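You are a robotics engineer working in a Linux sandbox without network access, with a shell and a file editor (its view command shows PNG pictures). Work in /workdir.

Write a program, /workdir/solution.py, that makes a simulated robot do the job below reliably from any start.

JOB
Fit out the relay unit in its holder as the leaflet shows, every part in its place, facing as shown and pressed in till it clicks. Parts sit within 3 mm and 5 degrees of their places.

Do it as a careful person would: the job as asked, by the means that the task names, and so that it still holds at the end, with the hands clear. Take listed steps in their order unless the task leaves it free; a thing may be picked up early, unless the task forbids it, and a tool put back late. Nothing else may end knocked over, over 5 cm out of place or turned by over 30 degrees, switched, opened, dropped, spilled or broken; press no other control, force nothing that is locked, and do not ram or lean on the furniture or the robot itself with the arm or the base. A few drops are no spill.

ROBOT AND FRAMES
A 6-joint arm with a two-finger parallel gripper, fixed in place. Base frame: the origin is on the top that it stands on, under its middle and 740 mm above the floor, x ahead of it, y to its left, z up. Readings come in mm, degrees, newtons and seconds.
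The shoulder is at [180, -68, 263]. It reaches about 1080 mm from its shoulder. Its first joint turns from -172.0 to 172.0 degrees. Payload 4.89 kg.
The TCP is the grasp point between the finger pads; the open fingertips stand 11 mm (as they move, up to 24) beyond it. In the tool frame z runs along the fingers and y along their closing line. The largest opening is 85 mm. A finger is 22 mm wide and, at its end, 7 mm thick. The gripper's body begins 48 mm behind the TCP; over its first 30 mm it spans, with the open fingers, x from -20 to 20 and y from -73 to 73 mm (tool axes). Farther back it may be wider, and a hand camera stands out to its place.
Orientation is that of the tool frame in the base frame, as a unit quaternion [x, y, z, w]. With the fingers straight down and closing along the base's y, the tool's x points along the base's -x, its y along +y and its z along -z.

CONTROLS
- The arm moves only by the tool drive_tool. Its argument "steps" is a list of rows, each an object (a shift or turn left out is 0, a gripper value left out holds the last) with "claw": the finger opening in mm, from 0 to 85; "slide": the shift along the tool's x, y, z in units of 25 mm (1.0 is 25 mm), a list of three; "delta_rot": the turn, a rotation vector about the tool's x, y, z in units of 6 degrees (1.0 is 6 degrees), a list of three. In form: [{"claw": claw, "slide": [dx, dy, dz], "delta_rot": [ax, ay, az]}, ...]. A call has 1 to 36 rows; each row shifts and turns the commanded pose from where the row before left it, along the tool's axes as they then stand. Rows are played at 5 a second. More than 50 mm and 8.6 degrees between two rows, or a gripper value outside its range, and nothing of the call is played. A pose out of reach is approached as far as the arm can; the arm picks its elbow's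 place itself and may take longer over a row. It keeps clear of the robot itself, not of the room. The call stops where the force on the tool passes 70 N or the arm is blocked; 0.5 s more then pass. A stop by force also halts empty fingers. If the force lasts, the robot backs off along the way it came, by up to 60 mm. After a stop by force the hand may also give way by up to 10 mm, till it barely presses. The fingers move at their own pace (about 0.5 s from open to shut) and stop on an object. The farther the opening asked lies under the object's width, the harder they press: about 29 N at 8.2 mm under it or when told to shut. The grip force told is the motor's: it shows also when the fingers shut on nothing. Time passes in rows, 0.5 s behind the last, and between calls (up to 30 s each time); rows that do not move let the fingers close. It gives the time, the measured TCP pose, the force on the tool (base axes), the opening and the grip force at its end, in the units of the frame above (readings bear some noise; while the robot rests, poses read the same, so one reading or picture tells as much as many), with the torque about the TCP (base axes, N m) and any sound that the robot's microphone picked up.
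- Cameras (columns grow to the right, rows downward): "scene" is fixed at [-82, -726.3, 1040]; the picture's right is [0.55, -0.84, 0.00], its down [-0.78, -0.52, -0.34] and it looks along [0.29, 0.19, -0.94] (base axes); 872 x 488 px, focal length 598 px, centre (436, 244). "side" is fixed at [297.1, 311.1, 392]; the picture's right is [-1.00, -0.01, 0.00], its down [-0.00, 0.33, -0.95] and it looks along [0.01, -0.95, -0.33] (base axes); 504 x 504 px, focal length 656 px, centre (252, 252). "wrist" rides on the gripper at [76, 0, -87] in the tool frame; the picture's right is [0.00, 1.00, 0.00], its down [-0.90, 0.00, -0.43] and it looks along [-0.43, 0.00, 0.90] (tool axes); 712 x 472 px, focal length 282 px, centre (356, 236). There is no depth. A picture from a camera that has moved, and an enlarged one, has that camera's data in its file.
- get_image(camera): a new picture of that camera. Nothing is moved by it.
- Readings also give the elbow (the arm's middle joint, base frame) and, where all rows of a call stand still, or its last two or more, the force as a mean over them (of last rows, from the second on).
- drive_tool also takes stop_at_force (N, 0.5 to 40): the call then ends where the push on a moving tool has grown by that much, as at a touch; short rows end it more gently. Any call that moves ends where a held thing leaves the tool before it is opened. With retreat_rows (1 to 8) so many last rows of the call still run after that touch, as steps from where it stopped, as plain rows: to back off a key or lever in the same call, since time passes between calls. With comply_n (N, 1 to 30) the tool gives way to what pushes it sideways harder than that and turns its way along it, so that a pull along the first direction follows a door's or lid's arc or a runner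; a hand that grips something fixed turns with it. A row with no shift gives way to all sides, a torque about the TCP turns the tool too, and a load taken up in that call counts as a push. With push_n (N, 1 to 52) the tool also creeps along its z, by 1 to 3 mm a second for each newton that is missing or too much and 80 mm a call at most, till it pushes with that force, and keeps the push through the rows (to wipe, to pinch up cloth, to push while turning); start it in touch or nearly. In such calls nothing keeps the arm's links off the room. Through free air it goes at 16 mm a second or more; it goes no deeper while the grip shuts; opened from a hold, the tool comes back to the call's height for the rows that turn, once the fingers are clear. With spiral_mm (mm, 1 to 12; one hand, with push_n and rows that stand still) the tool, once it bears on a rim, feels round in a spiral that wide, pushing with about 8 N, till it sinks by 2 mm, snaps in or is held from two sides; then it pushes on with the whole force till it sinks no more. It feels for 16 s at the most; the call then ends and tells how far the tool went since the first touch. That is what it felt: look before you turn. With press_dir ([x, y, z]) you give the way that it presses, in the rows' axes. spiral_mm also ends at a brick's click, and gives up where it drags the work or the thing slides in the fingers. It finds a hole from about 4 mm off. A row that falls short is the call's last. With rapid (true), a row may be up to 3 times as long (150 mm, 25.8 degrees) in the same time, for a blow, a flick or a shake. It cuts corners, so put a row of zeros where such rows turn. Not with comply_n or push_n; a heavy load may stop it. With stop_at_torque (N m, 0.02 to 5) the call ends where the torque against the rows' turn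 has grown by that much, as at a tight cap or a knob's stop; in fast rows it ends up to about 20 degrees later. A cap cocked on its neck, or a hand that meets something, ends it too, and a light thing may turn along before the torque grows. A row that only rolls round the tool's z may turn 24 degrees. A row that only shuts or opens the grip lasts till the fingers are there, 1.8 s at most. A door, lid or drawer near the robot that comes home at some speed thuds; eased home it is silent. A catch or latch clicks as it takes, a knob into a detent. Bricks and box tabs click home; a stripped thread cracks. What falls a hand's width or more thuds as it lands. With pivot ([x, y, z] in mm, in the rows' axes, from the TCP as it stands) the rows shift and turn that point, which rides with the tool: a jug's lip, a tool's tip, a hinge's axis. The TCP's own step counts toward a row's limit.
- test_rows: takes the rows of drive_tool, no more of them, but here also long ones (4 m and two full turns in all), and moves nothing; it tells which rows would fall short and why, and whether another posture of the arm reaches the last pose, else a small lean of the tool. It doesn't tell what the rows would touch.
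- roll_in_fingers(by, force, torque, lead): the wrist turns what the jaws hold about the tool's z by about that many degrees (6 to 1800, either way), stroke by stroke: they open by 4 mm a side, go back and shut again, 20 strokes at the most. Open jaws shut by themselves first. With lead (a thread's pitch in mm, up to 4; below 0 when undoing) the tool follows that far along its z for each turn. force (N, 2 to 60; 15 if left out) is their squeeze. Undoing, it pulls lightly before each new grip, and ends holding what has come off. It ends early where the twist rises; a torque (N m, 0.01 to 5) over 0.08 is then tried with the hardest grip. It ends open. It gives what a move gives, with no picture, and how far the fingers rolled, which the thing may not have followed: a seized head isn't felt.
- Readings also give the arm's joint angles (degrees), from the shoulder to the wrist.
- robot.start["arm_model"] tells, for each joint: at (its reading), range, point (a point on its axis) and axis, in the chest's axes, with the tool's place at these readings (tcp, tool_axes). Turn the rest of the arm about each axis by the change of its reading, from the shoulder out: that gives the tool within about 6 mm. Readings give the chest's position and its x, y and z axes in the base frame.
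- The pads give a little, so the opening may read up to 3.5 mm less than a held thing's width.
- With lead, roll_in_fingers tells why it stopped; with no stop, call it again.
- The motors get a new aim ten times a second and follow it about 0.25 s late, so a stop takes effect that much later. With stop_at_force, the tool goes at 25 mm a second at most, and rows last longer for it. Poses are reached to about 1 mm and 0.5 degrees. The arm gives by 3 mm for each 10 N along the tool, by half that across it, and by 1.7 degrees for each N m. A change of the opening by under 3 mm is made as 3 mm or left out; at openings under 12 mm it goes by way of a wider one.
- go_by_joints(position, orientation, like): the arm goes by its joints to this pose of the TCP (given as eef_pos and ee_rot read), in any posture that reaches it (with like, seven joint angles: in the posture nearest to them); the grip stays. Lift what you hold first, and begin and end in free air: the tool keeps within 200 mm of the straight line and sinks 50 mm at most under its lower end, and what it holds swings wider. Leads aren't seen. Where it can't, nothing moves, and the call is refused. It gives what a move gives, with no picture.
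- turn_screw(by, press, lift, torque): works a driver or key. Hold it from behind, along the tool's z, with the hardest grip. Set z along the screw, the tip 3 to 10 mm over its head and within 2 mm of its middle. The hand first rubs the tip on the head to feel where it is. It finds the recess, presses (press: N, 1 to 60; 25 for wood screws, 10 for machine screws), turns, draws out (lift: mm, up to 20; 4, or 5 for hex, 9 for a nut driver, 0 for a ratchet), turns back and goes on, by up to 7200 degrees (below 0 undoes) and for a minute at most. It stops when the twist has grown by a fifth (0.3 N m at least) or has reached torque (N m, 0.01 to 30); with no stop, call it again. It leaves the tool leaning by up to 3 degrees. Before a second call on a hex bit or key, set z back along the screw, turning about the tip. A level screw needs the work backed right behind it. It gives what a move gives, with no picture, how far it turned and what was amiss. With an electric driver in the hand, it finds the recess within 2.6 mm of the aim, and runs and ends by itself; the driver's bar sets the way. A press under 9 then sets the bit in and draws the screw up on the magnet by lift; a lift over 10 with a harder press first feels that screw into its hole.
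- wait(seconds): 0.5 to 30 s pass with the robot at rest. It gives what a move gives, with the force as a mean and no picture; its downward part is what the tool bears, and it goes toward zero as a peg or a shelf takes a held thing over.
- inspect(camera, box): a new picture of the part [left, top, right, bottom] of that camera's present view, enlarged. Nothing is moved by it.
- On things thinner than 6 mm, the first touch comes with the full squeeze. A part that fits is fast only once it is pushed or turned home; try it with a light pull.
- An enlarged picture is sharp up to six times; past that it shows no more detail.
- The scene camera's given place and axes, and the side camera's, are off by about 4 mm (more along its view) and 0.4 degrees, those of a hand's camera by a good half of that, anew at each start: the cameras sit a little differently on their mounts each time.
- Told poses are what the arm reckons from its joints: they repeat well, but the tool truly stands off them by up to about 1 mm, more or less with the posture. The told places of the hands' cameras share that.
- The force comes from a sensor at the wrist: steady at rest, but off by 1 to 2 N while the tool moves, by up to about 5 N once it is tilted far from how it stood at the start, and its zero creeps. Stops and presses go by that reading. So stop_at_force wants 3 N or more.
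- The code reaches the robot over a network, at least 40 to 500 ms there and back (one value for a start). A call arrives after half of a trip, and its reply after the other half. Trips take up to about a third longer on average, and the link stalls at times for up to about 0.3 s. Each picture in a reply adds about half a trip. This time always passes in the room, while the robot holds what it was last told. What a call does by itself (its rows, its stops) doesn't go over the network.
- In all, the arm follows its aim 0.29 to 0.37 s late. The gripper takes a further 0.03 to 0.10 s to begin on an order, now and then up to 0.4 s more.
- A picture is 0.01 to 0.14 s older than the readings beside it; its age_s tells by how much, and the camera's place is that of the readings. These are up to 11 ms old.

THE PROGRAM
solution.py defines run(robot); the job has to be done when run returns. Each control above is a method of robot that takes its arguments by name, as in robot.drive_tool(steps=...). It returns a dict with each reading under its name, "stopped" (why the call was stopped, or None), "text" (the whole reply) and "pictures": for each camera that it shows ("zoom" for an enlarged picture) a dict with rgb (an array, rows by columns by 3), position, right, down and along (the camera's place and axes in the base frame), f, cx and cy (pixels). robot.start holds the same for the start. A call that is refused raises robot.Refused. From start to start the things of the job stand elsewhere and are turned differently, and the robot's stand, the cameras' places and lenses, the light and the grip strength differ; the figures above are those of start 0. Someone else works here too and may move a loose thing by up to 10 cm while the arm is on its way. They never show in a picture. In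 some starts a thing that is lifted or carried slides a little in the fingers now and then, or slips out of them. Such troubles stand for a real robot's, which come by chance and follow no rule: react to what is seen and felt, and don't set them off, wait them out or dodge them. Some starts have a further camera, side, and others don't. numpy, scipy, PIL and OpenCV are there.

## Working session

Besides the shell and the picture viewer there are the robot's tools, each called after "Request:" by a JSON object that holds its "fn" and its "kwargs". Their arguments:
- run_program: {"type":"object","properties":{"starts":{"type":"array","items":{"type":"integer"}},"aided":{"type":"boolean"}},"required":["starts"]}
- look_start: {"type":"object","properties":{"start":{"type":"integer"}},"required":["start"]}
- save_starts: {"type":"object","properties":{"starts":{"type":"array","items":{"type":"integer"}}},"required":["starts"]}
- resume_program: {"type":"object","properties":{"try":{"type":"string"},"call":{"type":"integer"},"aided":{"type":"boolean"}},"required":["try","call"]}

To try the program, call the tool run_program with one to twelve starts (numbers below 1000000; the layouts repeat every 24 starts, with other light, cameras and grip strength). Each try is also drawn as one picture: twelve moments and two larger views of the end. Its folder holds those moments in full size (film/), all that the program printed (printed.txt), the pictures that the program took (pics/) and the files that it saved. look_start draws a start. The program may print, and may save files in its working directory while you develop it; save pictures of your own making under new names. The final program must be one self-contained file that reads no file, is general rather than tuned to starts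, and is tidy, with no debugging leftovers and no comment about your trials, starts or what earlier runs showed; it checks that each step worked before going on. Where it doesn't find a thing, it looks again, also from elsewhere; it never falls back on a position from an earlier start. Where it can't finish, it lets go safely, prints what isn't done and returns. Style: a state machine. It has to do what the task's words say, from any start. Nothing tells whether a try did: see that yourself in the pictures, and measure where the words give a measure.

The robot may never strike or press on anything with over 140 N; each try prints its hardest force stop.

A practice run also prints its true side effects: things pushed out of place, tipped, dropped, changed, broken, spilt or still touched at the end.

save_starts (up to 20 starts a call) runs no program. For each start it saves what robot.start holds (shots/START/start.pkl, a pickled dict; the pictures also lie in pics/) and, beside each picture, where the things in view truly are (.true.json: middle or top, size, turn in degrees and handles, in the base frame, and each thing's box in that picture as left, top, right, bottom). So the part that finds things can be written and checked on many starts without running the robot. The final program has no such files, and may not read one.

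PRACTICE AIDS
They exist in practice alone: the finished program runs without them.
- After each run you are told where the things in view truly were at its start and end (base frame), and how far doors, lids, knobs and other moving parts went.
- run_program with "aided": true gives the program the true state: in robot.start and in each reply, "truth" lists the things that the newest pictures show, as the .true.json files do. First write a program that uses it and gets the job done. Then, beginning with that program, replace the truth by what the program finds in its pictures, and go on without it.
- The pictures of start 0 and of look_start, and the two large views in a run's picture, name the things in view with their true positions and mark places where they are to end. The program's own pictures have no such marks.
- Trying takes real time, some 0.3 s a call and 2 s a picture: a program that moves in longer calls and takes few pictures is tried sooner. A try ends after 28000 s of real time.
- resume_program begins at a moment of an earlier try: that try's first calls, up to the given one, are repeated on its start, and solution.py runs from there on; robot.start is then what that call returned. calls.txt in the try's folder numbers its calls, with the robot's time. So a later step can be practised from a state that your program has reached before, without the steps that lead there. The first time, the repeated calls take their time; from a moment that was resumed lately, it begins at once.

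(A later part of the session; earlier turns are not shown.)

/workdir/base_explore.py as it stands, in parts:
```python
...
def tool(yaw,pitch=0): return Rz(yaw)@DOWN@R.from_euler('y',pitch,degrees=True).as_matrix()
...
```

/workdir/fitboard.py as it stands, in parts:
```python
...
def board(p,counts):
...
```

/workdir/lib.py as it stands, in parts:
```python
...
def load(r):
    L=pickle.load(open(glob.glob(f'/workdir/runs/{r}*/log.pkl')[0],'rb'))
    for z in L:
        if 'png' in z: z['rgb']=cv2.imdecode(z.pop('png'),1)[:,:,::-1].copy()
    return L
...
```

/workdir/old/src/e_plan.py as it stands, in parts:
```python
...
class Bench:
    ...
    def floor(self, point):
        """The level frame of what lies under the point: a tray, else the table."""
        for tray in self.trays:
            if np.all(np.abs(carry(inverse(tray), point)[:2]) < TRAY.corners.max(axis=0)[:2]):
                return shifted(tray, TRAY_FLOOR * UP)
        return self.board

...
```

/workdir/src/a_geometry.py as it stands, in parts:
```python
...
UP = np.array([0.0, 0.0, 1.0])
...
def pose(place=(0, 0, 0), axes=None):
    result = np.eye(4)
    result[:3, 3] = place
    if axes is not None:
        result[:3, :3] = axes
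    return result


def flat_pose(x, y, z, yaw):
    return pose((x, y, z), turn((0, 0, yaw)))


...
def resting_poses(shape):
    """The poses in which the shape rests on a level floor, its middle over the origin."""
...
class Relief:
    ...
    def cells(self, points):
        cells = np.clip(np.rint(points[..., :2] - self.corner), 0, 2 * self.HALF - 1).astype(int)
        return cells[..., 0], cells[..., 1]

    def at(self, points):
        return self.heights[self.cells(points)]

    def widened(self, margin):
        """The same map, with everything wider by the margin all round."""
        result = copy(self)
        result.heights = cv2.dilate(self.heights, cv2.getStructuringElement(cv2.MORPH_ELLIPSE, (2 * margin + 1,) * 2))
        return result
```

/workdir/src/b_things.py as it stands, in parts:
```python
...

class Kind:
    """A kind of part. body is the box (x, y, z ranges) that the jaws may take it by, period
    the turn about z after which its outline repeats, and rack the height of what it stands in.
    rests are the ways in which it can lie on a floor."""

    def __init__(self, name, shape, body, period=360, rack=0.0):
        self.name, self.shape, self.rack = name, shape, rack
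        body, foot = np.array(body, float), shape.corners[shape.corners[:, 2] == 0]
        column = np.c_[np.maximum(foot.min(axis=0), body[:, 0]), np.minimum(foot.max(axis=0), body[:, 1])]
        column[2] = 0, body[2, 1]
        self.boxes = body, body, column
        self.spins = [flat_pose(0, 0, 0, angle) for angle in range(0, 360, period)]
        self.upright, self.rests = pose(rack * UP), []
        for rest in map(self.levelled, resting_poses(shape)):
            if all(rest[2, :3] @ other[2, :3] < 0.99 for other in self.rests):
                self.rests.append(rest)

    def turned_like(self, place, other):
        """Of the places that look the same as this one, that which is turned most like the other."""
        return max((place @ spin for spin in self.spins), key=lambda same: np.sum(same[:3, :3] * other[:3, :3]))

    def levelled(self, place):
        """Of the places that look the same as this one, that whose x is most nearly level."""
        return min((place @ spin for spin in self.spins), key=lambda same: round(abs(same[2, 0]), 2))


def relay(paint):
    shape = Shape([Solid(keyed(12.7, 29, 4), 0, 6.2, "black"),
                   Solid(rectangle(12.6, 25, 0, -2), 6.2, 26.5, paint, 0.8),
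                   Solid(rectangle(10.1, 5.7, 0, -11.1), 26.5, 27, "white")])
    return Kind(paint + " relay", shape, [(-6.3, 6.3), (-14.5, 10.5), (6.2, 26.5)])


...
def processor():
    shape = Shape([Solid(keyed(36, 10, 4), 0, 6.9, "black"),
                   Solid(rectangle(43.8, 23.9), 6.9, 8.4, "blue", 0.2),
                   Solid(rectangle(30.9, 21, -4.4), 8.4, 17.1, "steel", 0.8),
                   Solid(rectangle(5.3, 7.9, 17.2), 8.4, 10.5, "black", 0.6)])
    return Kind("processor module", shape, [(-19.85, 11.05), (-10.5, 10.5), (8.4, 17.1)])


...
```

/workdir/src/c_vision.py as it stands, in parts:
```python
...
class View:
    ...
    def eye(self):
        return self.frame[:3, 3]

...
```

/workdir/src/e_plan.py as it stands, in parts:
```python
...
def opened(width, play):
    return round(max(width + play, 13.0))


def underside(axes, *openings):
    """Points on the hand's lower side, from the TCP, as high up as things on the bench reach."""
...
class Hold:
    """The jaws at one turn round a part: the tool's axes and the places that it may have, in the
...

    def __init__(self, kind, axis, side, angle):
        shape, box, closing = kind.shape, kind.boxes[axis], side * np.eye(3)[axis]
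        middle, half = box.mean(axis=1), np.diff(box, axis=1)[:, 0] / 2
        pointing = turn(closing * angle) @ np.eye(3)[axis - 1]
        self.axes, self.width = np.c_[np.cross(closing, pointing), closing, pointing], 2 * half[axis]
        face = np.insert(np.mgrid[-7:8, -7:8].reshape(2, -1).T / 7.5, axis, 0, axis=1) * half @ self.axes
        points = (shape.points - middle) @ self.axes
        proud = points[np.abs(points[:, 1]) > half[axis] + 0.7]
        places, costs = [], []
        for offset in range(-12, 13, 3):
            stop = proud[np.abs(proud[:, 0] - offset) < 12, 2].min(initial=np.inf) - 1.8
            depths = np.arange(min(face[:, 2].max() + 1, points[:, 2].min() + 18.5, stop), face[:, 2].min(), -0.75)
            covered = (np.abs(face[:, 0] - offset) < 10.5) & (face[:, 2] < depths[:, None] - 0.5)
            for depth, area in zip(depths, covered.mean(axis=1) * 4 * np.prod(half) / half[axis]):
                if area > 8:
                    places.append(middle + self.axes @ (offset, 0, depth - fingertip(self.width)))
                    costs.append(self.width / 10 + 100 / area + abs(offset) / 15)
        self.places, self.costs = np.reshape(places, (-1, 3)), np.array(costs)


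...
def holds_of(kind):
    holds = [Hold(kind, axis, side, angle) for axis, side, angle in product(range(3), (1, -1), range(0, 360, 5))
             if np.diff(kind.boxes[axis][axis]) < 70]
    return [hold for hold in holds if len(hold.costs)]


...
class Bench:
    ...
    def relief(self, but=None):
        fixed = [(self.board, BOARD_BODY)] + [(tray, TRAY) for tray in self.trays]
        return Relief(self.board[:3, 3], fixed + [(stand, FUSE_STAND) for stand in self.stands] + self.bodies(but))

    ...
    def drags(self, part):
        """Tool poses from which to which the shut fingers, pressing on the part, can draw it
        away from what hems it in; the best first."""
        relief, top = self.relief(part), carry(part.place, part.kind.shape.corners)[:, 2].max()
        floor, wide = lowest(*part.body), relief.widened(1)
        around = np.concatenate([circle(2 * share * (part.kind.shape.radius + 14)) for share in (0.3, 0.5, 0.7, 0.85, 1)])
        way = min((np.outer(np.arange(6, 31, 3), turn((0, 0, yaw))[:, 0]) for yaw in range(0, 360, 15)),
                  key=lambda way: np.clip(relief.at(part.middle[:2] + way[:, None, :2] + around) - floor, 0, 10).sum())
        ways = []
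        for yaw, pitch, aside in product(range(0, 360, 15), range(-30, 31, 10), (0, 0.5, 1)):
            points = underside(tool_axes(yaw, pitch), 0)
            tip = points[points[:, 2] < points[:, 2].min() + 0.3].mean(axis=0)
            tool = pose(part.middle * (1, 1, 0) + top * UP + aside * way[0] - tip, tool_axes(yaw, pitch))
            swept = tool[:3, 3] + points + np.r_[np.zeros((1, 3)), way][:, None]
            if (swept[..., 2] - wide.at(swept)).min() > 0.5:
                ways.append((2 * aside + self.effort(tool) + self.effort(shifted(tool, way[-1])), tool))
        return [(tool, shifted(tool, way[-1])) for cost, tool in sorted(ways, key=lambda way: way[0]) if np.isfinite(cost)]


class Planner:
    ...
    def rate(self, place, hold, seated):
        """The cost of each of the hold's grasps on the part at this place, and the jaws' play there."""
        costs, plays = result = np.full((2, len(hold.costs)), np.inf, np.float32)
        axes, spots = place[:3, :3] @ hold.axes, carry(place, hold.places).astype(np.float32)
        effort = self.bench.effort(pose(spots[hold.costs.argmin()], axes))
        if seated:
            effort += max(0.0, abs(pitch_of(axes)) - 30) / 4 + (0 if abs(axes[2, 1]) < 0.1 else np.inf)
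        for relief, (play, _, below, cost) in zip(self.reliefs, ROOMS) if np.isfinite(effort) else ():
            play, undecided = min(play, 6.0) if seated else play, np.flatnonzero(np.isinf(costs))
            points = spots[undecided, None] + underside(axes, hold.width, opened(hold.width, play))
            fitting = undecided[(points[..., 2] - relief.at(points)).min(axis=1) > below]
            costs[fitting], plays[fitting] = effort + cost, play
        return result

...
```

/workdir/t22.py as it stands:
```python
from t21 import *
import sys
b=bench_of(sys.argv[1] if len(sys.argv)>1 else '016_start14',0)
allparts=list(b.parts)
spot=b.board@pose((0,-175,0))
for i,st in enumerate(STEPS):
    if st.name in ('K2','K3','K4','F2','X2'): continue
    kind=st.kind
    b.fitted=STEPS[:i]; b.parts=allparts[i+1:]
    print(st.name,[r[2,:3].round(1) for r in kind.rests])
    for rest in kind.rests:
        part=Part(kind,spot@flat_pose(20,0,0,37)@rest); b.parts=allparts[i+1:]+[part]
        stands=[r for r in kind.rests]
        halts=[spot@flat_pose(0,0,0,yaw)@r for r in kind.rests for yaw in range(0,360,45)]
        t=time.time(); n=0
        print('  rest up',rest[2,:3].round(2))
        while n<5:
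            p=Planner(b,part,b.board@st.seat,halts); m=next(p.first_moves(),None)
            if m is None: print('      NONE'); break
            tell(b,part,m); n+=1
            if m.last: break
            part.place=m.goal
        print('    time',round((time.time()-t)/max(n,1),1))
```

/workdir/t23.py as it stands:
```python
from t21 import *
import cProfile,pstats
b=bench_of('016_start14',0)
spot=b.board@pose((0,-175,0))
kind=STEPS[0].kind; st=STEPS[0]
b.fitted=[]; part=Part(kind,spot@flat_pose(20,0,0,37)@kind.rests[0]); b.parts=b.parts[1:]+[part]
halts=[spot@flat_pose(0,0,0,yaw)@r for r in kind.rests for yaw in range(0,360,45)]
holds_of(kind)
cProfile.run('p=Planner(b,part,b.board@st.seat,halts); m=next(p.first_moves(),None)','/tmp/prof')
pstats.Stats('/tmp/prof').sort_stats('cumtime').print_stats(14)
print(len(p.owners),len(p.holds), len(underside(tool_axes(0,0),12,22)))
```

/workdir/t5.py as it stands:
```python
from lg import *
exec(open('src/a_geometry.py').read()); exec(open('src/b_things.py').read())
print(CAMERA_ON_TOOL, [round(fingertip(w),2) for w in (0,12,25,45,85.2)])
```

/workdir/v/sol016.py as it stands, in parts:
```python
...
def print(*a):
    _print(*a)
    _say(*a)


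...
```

```bash
cd /workdir && python3 - <<'EOF'
import re
s=open('src/a_geometry.py').read()
s=s.replace('''    def widened(self, margin):''','''    def headroom(self, spots, points):
        """For each spot, how high the points that are set off from it stay over things."""
        columns, rows = self.cells(np.array([spots.min(axis=0) + points.min(axis=0), spots.max(axis=0) + points.max(axis=0)]))
        highest = self.heights[columns[0]:columns[1] + 1, rows[0]:rows[1] + 1].max()
        points = spots[:, None] + points[points[:, 2] <= points[:, 2].min() + highest]
        return (points[..., 2] - self.at(points)).min(axis=1)

    def widened(self, margin):''')
open('src/a_geometry.py','w').write(s)
s=open('src/e_plan.py').read()
s=s.replace('''            play, undecided = min(play, 6.0) if seated else play, np.flatnonzero(np.isinf(costs))
            points = spots[undecided, None] + underside(axes, hold.width, opened(hold.width, play))
            fitting = undecided[(points[..., 2] - relief.at(points)).min(axis=1) > below]
''','''            play = min(play, 6.0) if seated else play
            fitting = np.isinf(costs) & (relief.headroom(spots, underside(axes, hold.width, opened(hold.width, play))) > below)
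''')
s=s.replace('''            swept = tool[:3, 3] + points + np.r_[np.zeros((1, 3)), way][:, None]
            if (swept[..., 2] - wide.at(swept)).min() > 0.5:
''','''            if wide.headroom(tool[:3, 3] + np.r_[np.zeros((1, 3)), way], points).min() > 0.5:
''')
open('src/e_plan.py','w').write(s)
EOF
timeout 200 python3 -u t23.py | tail -24; (python3 -u t22.py > /tmp/t22.out 2>&1 &)
```

```text
         4118651 function calls in 15.145 seconds

   Ordered by: cumulative time
   List reduced from 149 to 14 due to restriction <14>

   ncalls  tottime  percall  cumtime  percall filename:lineno(function)
        1    0.000    0.000   15.145   15.145 {built-in method builtins.exec}
        1    0.002    0.002   15.145   15.145 <string>:1(<module>)
        1    0.066    0.066   14.907   14.907 /workdir/src/e_plan.py:157(__init__)
    20500    0.507    0.000   14.726    0.001 /workdir/src/e_plan.py:167(rate)
     6476    1.621    0.000    5.346    0.001 /workdir/src/a_geometry.py:287(headroom)
    20500    0.088    0.000    4.574    0.000 /workdir/src/e_plan.py:116(effort)
     7614    0.020    0.000    4.322    0.001 /workdir/src/e_plan.py:112(strain)
     6476    2.018    0.000    3.627    0.001 /workdir/src/e_plan.py:36(underside)
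    15207    0.422    0.000    3.100    0.000 /workdir/src/d_arm.py:62(posture)
     7614    0.114    0.000    2.862    0.000 /workdir/src/e_plan.py:107(spares_leaflet)
     6476    0.655    0.000    2.645    0.000 /workdir/src/a_geometry.py:284(at)
    13022    1.571    0.000    2.182    0.000 /workdir/src/a_geometry.py:280(cells)
       12    0.001    0.000    1.629    0.136 /workdir/src/b_things.py:158(hand_shape)
       12    0.005    0.000    1.552    0.129 /workdir/src/a_geometry.py:159(__init__)


58632 410 464
```

```bash
cd /workdir && cat /tmp/t22.out; python3 -c "
import json,glob
for t in json.load(open(glob.glob('shots/0/pics/*scene*.true.json')[0])): print(t)
" | cut -c1-220
```

```text
K1 [array([1., 0., 0.]), array([0., 1., 0.]), array([-1.,  0.,  0.]), array([0., 0., 1.]), array([ 0., -0., -1.]), array([ 0. , -1. , -0.2])]
  rest up [1. 0. 0.]
    plan 22.0 50
      pitch -30 60 w 25.0 tool [22.5 -2.  29.3] open 34 34 last False goal up [-0.  0.  1.] cam [-0.5   0.    0.87]
    plan 7.6 50
      pitch 0 0 w 12.6 tool [ 0.  -2.  37.5] open 22 19 last True goal up [-0.  0.  1.] cam [-0. -1. -0.]
    time 12.1
  rest up [0. 1. 0.]
    plan 19.8 50
      pitch -25 65 w 12.6 tool [ 0.  17.6 25.5] open 22 22 last False goal up [-0. -0.  1.] cam [-0.42  0.    0.91]
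    plan 7.6 50
      pitch 0 0 w 12.6 tool [ 0.  -2.  37.5] open 22 19 last True goal up [-0.  0.  1.] cam [-0. -1. -0.]
    time 10.9
  rest up [-1.  0.  0.]
    plan 15.1 50
      pitch 65 -25 w 25.0 tool [-16.9  -2.   38.4] open 34 31 last True goal up [-0.  0.  1.] cam [-0.9  -0.   -0.42]
    time 10.8
  rest up [0. 0. 1.]
    plan 7.6 50
      pitch 0 0 w 12.6 tool [ 0.  -2.  37.5] open 22 19 last True goal up [-0.  0.  1.] cam [-0. -1. -0.]
    time 10.7
  rest up [ 0.   -0.03 -1.  ]
    plan 32.3 50
      pitch -27 65 w 12.6 tool [ 0.   9.7 -8.8] open 22 22 last False goal up [-0.  1.  0.] cam [-0.42  0.    0.91]
    plan 19.7 50
      pitch -25 65 w 12.6 tool [ 0.  17.6 25.5] open 22 22 last False goal up [-0. -0.  1.] cam [-0.42  0.    0.91]
    plan 7.6 50
      pitch 0 0 w 12.6 tool [ 0.  -2.  37.5] open 22 19 last True goal up [-0.  0.  1.] cam [-0. -1. -0.]
    time 11.2
  rest up [ 0.   -0.98 -0.19]
    plan 31.0 50
      pitch -25 65 w 26.5 tool [-15.9 -21.9  13.2] open 36 36 last False goal up [-1.  0. -0.] cam [-0.3   0.3   0.91]
    plan 15.1 50
      pitch 65 -25 w 25.0 tool [-16.9  -2.   38.4] open 34 31 last True goal up [-0.  0.  1.] cam [-0.9  -0.   -0.42]
    time 10.9
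U1 [array([0. , 0.7, 0.7]), array([ 0. ,  1. , -0.2]), array([-0.,  0., -1.]), array([ 1. ,  0. , -0.2]), array([ 0. , -1. , -0.2]), array([ 0. , -0.7,  0.7]), array([0., 0., 1.])]
  rest up [0.   0.7  0.71]
    plan 12.9 58
      pitch -30 15 w 30.900000000000002 tool [-4.4  6.3 36.2] open 40 37 last True goal up [-0.  0.  1.] cam [-0.   -0.96  0.26]
    time 6.5
  rest up [ 0.    0.99 -0.16]
    plan 27.5 58
      pitch 0 55 w 30.900000000000002 tool [-4.4 19.7 21.5] open 40 40 last False goal up [-0.   0.7  0.7] cam [-0.57 -0.    0.82]
    plan 12.9 58
      pitch -30 15 w 30.900000000000002 tool [-4.4  6.3 36.2] open 40 37 last True goal up [-0.  0.  1.] cam [-0.   -0.96  0.26]
    time 5.9
  rest up [-0.  0. -1.]
      NONE
    time 5.4
  rest up [ 0.97  0.   -0.23]
    plan 43.7 58
      pitch 65 -25 w 17.1 tool [ 10.9 -23.6   8.6] open 26 26 last False goal up [ 0.  -1.  -0.2] cam [-0.69 -0.59 -0.42]
    plan 27.6 58
      pitch 0 55 w 30.900000000000002 tool [ -4.4 -19.7  21.5] open 40 40 last False goal up [-0.  -0.7  0.7] cam [-0.4   0.4   0.82]
    plan 12.5 58
      pitch 45 0 w 30.900000000000002 tool [-4.4 -0.  36. ] open 40 37 last True goal up [-0.  0.  1.] cam [-0. -1. -0.]
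    time 5.6
  rest up [ 0.   -0.99 -0.16]
    plan 28.0 58
      pitch 34 -20 w 30.900000000000002 tool [ -4.4 -22.9  30.1] open 40 40 last False goal up [-0.  -0.7  0.7] cam [-0.94 -0.   -0.35]
    plan 12.5 58
      pitch 45 0 w 30.900000000000002 tool [-4.4 -0.  36. ] open 40 37 last True goal up [-0.  0.  1.] cam [-0. -1. -0.]
    time 5.8
  rest up [ 0.   -0.7   0.71]
time_s
things
```

```bash
cd /workdir && sed -n '/>> CHOOSE F1/,/>> CHOOSE F2/p' runs/016_start14/trace.txt | cut -c1-260; grep -h '^seated' runs/016*/trace.txt | awk '{print $2}' | sort -n | uniq -c | head -20
```

```text
>> CHOOSE F1
    [128] test_rows 15  tNone pNone FNone opNone/None every row is in reach (1.0s)
grasp yellow fuse [ 107.76 -919.31    6.95    0.07   -0.06  -99.56] pitch -5 -5 yaw -100 w 5.4 z [-1.86  0.   34.04]
>> APPROACH F1
    [129] drive_tool 12  t205.1 p[107.1, -918.3, 85.9] F[0.4, 0.2, -0.8] op14.8/0.1  (2.3s)
    [130] pic 35 wrist f1448 (1.2s)
hover 0.92 [-0.11  0.35  0.16 -0.15 -0.05 -0.59]
>> GRASP F1
    [131] drive_tool 4  t207.3 p[108.9, -918.9, 66.3] F[0.5, -0.1, -0.4] op14.8/0.2  (1.2s)
    [132] drive_tool 5 {'stop_at_force': 8} t209.4 p[108.0, -918.2, 41.2] F[0.2, 0.0, -0.5] op14.8/0.1  (1.6s)
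    [133] pic 36 wrist f1688 (1.8s)
at 0.9 [ 0.32 -0.    0.03 -0.   -0.03  0.09] tool off [ 0.63 -0.59  0.2  -0.06  0.18  0.02]
    [134] drive_tool 3  t211.5 p[108.0, -918.2, 41.2] F[0.3, 0.1, -0.7] op5.2/39.9  (2.5s)
>> CARRY F1
    [135] drive_tool 17  t215.8 p[263.8, -596.0, 95.0] F[0.5, -0.3, -0.7] op5.2/40.6  (5.7s)
>> ALIGN F1
    [136] pic 37 wrist f871 (1.6s)
held 0.77 [ 0.1  0.4 -0.3] [-0.1  1.   0.2]
board 0.68 [ 0.05 -0.36  0.41 -0.   -0.01 -0.08]
    [137] drive_tool 5  t218.5 p[262.2, -596.2, 68.2] F[0.4, -0.1, -0.2] op5.2/40.1  (4.5s)
    [138] pic 38 wrist f971 (1.6s)
held 0.75 [-0.1 -0.4  0.1] [ 0.1 -0.6 -0.2]
board 0.65 [ 0.08  0.1   0.02  0.01 -0.   -0.02]
    [139] drive_tool 2  t220.9 p[262.3, -596.1, 65.5] F[0.5, -0.2, -0.5] op5.2/40.2  (3.5s)
    [140] drive_tool 2  t222.2 p[263.4, -596.3, 65.4] F[0.3, -0.1, -0.1] op5.2/40.2  (2.9s)
>> PRESS F1
    [141] drive_tool 11 {'stop_at_force': 4} t224.4 p[262.8, -596.6, 60.4] F[0.6, 0.1, 1.0] op5.2/40.4 stopped in row 8: the force on the tool changed by as much as was asked; the commanded pos (3.6s)
touch [ 0.32 -0.03  5.26 -0.18  0.09 -0.21]
    [142] drive_tool 5 {'push_n': 15, 'press_dir': [0.07, -0.0, 1.0]} t226.3 p[262.6, -596.8, 54.2] F[-0.3, 3.0, 9.4] op5.2/39.6 heard: snap (4.2s)
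push 15 [ 0.63 -0.24 -0.94 -0.18 -0.07 -0.21]
>> RELEASE F1
    [143] drive_tool 5 {'push_n': 2, 'press_dir': [0.07, -0.0, 1.0]} t228.2 p[262.5, -596.9, 54.3] F[0.2, 1.0, 2.5] op5.2/40.3  (4.4s)
    [144] drive_tool 3  t229.7 p[262.5, -596.8, 53.9] F[0.3, -0.2, -0.4] op12.9/0.1  (2.0s)
    [145] drive_tool 2  t230.9 p[262.5, -596.3, 89.7] F[0.0, -0.2, -0.9] op12.9/0.1  (1.0s)
    [146] pic 39 wrist f1686 (1.3s)
seated 0.81 [-0.18 -0.2  -0.32 -0.11 -0.   -0.33]
>> CHOOSE F2
      1 0.7
      1 0.79
      1 0.8
      1 0.81
      1 0.82
      2 0.83
      2 0.84
      2 0.85
      6 0.86
      5 0.87
      8 0.88
      9 0.89
      9 0.9
     11 0.91
      8 0.92
      9 0.93
      5 0.94
      7 0.95
      5 0.96
      8 0.97
```

```bash
cd /workdir && sed -n '/^U1/,$p' /tmp/t22.out | tail -n +30 | grep -v '^    time\|    plan' | cut -c1-130; python3 -c "
import json,glob
for t in json.load(open(glob.glob('shots/0/pics/*scene*.true.json')[0]))['things']: print(t)
" | cut -c1-200
```

```text
      pitch 45 0 w 30.900000000000002 tool [-4.4 -0.  36. ] open 40 37 last True goal up [-0.  0.  1.] cam [-0. -1. -0.]
  rest up [0. 0. 1.]
      pitch 0 0 w 21.0 tool [-4.4  0.  34.5] open 30 27 last True goal up [-0.  0.  1.] cam [-1. -0.  0.]
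F1 [array([0., 1., 0.]), array([-1.,  0.,  0.]), array([-0.,  0., -1.]), array([1., 0., 0.]), array([ 0., -1.,  0.])]
  rest up [0. 1. 0.]
      pitch 65 -25 w 19.0 tool [ 0.  18.8 31.8] open 24 25 last True goal up [-0.  0.  1.] cam [ 0.    0.9  -0.42]
  rest up [-1.  0.  0.]
{'name': 'power relay', 'centre': [192.0, -288.0, 18.0], 'size': [13.0, 29.0, 27.0], 'yaw': -104.0, 'tilt': 0, 'foot_top_z': [4.0, 31.0], 'box': [316, 186, 333, 204]}
{'name': 'power relay', 'centre': [222.0, -203.0, 18.0], 'size': [13.0, 29.0, 27.0], 'yaw': -120.0, 'tilt': 0, 'foot_top_z': [4.0, 31.0], 'box': [290, 152, 308, 169]}
{'name': 'power relay', 'centre': [258.0, -311.0, 18.0], 'size': [13.0, 29.0, 27.0], 'yaw': -96.0, 'tilt': 0, 'foot_top_z': [4.0, 31.0], 'box': [348, 166, 363, 185]}
{'name': 'power relay', 'centre': [288.0, -226.0, 18.0], 'size': [13.0, 29.0, 27.0], 'yaw': -115.0, 'tilt': 0, 'foot_top_z': [4.0, 31.0], 'box': [321, 133, 338, 150]}
{'name': 'blade fuse', 'centre': [194.0, -823.0, 17.0], 'size': [19.0, 5.0, 19.0], 'yaw': -78.0, 'tilt': 0, 'foot_top_z': [7.0, 26.0], 'box': [571, 348, 584, 356]}
{'name': 'blade fuse', 'centre': [204.0, -872.0, 17.0], 'size': [19.0, 5.0, 19.0], 'yaw': -78.0, 'tilt': 0, 'foot_top_z': [7.0, 26.0], 'box': [599, 359, 612, 367]}
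{'name': 'terminal block', 'centre': [247.0, -791.0, 16.0], 'size': [31.0, 15.0, 24.0], 'yaw': -70.0, 'tilt': 0, 'foot_top_z': [4.0, 28.0], 'box': [565, 310, 586, 324]}
{'name': 'terminal block', 'centre': [265.0, -879.0, 16.0], 'size': [31.0, 15.0, 24.0], 'yaw': -84.0, 'tilt': 0, 'foot_top_z': [4.0, 28.0], 'box': [615, 327, 638, 345]}
{'name': 'supply block', 'centre': [301.0, -780.0, 16.0], 'size': [17.0, 15.0, 24.0], 'yaw': -86.0, 'tilt': 0, 'foot_top_z': [4.0, 28.0], 'box': [578, 282, 592, 295]}
{'name': 'processor module', 'centre': [318.0, -863.0, 13.0], 'size': [44.0, 24.0, 18.0], 'yaw': -73.0, 'tilt': 0, 'foot_top_z': [4.0, 22.0], 'box': [617, 297, 644, 317]}
{'name': 'heat sink', 'centre': [351.0, -769.0, 17.0], 'size': [30.0, 24.0, 26.0], 'yaw': -66.0, 'tilt': 0, 'foot_top_z': [4.0, 30.0], 'box': [583, 253, 604, 272]}
{'name': 'buzzer', 'centre': [369.0, -852.0, 14.0], 'size': [23.0, 23.0, 19.0], 'yaw': -78.0, 'tilt': 0, 'foot_top_z': [4.0, 23.0], 'box': [632, 273, 647, 287]}
{'name': 'relay guard', 'centre': [346.0, -294.0, 21.0], 'size': [132.0, 45.0, 33.0], 'yaw': -108.0, 'tilt': 0, 'foot_top_z': [4.0, 37.0], 'box': [346, 102, 406, 169]}
```

```bash
cd /workdir && python3 - <<'EOF'
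s=open('src/b_things.py').read()
old=s[s.index('class Kind:'):s.index('def relay(paint):')]
new='''class Kind:
    """A kind of part. body, and foot if given, are boxes (x, y, z ranges) that the jaws may take
    it by, period is the turn about z after which its outline repeats, and rack the height of
    what it stands in. rests are the ways in which it can lie on a floor."""

    def __init__(self, name, shape, body, period=360, rack=0.0, foot=None):
        self.name, self.shape, self.rack = name, shape, rack
        body, sole = np.array(body, float), shape.corners[shape.corners[:, 2] == 0]
        column = np.c_[np.maximum(sole.min(axis=0), body[:, 0]), np.minimum(sole.max(axis=0), body[:, 1])]
        column[2] = 0, body[2, 1]
        self.grips = [(0, body), (1, body), (2, column)] + ([] if foot is None else [(1, np.array(foot))])
        self.top = np.r_[body[:2].mean(axis=1), body[2, 1]]
        self.spins = [flat_pose(0, 0, 0, angle) for angle in range(0, 360, period)]
        self.upright, self.rests = pose(rack * UP), []
        for rest in resting_poses(shape):
            if all((rest @ spin)[2, :3] @ other[2, :3] < 0.99 for other, spin in product(self.rests, self.spins)):
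                self.rests.append(rest)

    def turned_like(self, place, other):
        """Of the places that look the same as this one, that which is turned most like the other."""
        return max((place @ spin for spin in self.spins), key=lambda same: np.sum(same[:3, :3] * other[:3, :3]))

    def handiest(self, place, board):
        """Of the places that look the same as this one, that with its front up, or else facing as the board does."""
        return max((place @ spin for spin in self.spins), key=lambda same: same[:3, 1] @ (board[:3, 1] - 5 * UP))


'''
s=s.replace(old,new)
s=s.replace('''    return Kind("processor module", shape, [(-19.85, 11.05), (-10.5, 10.5), (8.4, 17.1)])''',
'''    return Kind("processor module", shape, [(-19.85, 11.05), (-10.5, 10.5), (8.4, 17.1)], foot=[(-14, 14), (-5, 5), (0, 6.9)])''')
open('src/b_things.py','w').write(s)
s=open('src/e_plan.py').read()
s=s.replace('''    def __init__(self, kind, axis, side, angle):
        shape, box, closing = kind.shape, kind.boxes[axis], side * np.eye(3)[axis]
''','''    def __init__(self, shape, axis, box, side, angle):
        closing = side * np.eye(3)[axis]
''')
s=s.replace('''    holds = [Hold(kind, axis, side, angle) for axis, side, angle in product(range(3), (1, -1), range(0, 360, 5))
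             if np.diff(kind.boxes[axis][axis]) < 70]''','''    holds = [Hold(kind.shape, axis, box, side, angle)
             for (axis, box), side, angle in product(kind.grips, (1, -1), range(0, 360, 5)) if np.ptp(box[axis]) < 70]''')
open('src/e_plan.py','w').write(s)
EOF
sed -n '/^F1/,$p' /tmp/t22.out | grep -v '^    time\|    plan' | cut -c1-130; pgrep -f t22.py
```

```text
F1 [array([0., 1., 0.]), array([-1.,  0.,  0.]), array([-0.,  0., -1.]), array([1., 0., 0.]), array([ 0., -1.,  0.])]
  rest up [0. 1. 0.]
      pitch 65 -25 w 19.0 tool [ 0.  18.8 31.8] open 24 25 last True goal up [-0.  0.  1.] cam [ 0.    0.9  -0.42]
  rest up [-1.  0.  0.]
      pitch 65 -25 w 5.4 tool [-13.4   0.   34.5] open 14 13 last True goal up [-0.  0.  1.] cam [-0.9  -0.   -0.42]
  rest up [-0.  0. -1.]
      pitch 65 -25 w 5.4 tool [-20.4   0.   -3.4] open 14 14 last False goal up [-1.  0. -0.] cam [-0.9  -0.   -0.42]
      pitch 65 -25 w 5.4 tool [-13.4   0.   34.5] open 14 13 last True goal up [-0.  0.  1.] cam [-0.9  -0.   -0.42]
  rest up [1. 0. 0.]
4631
```

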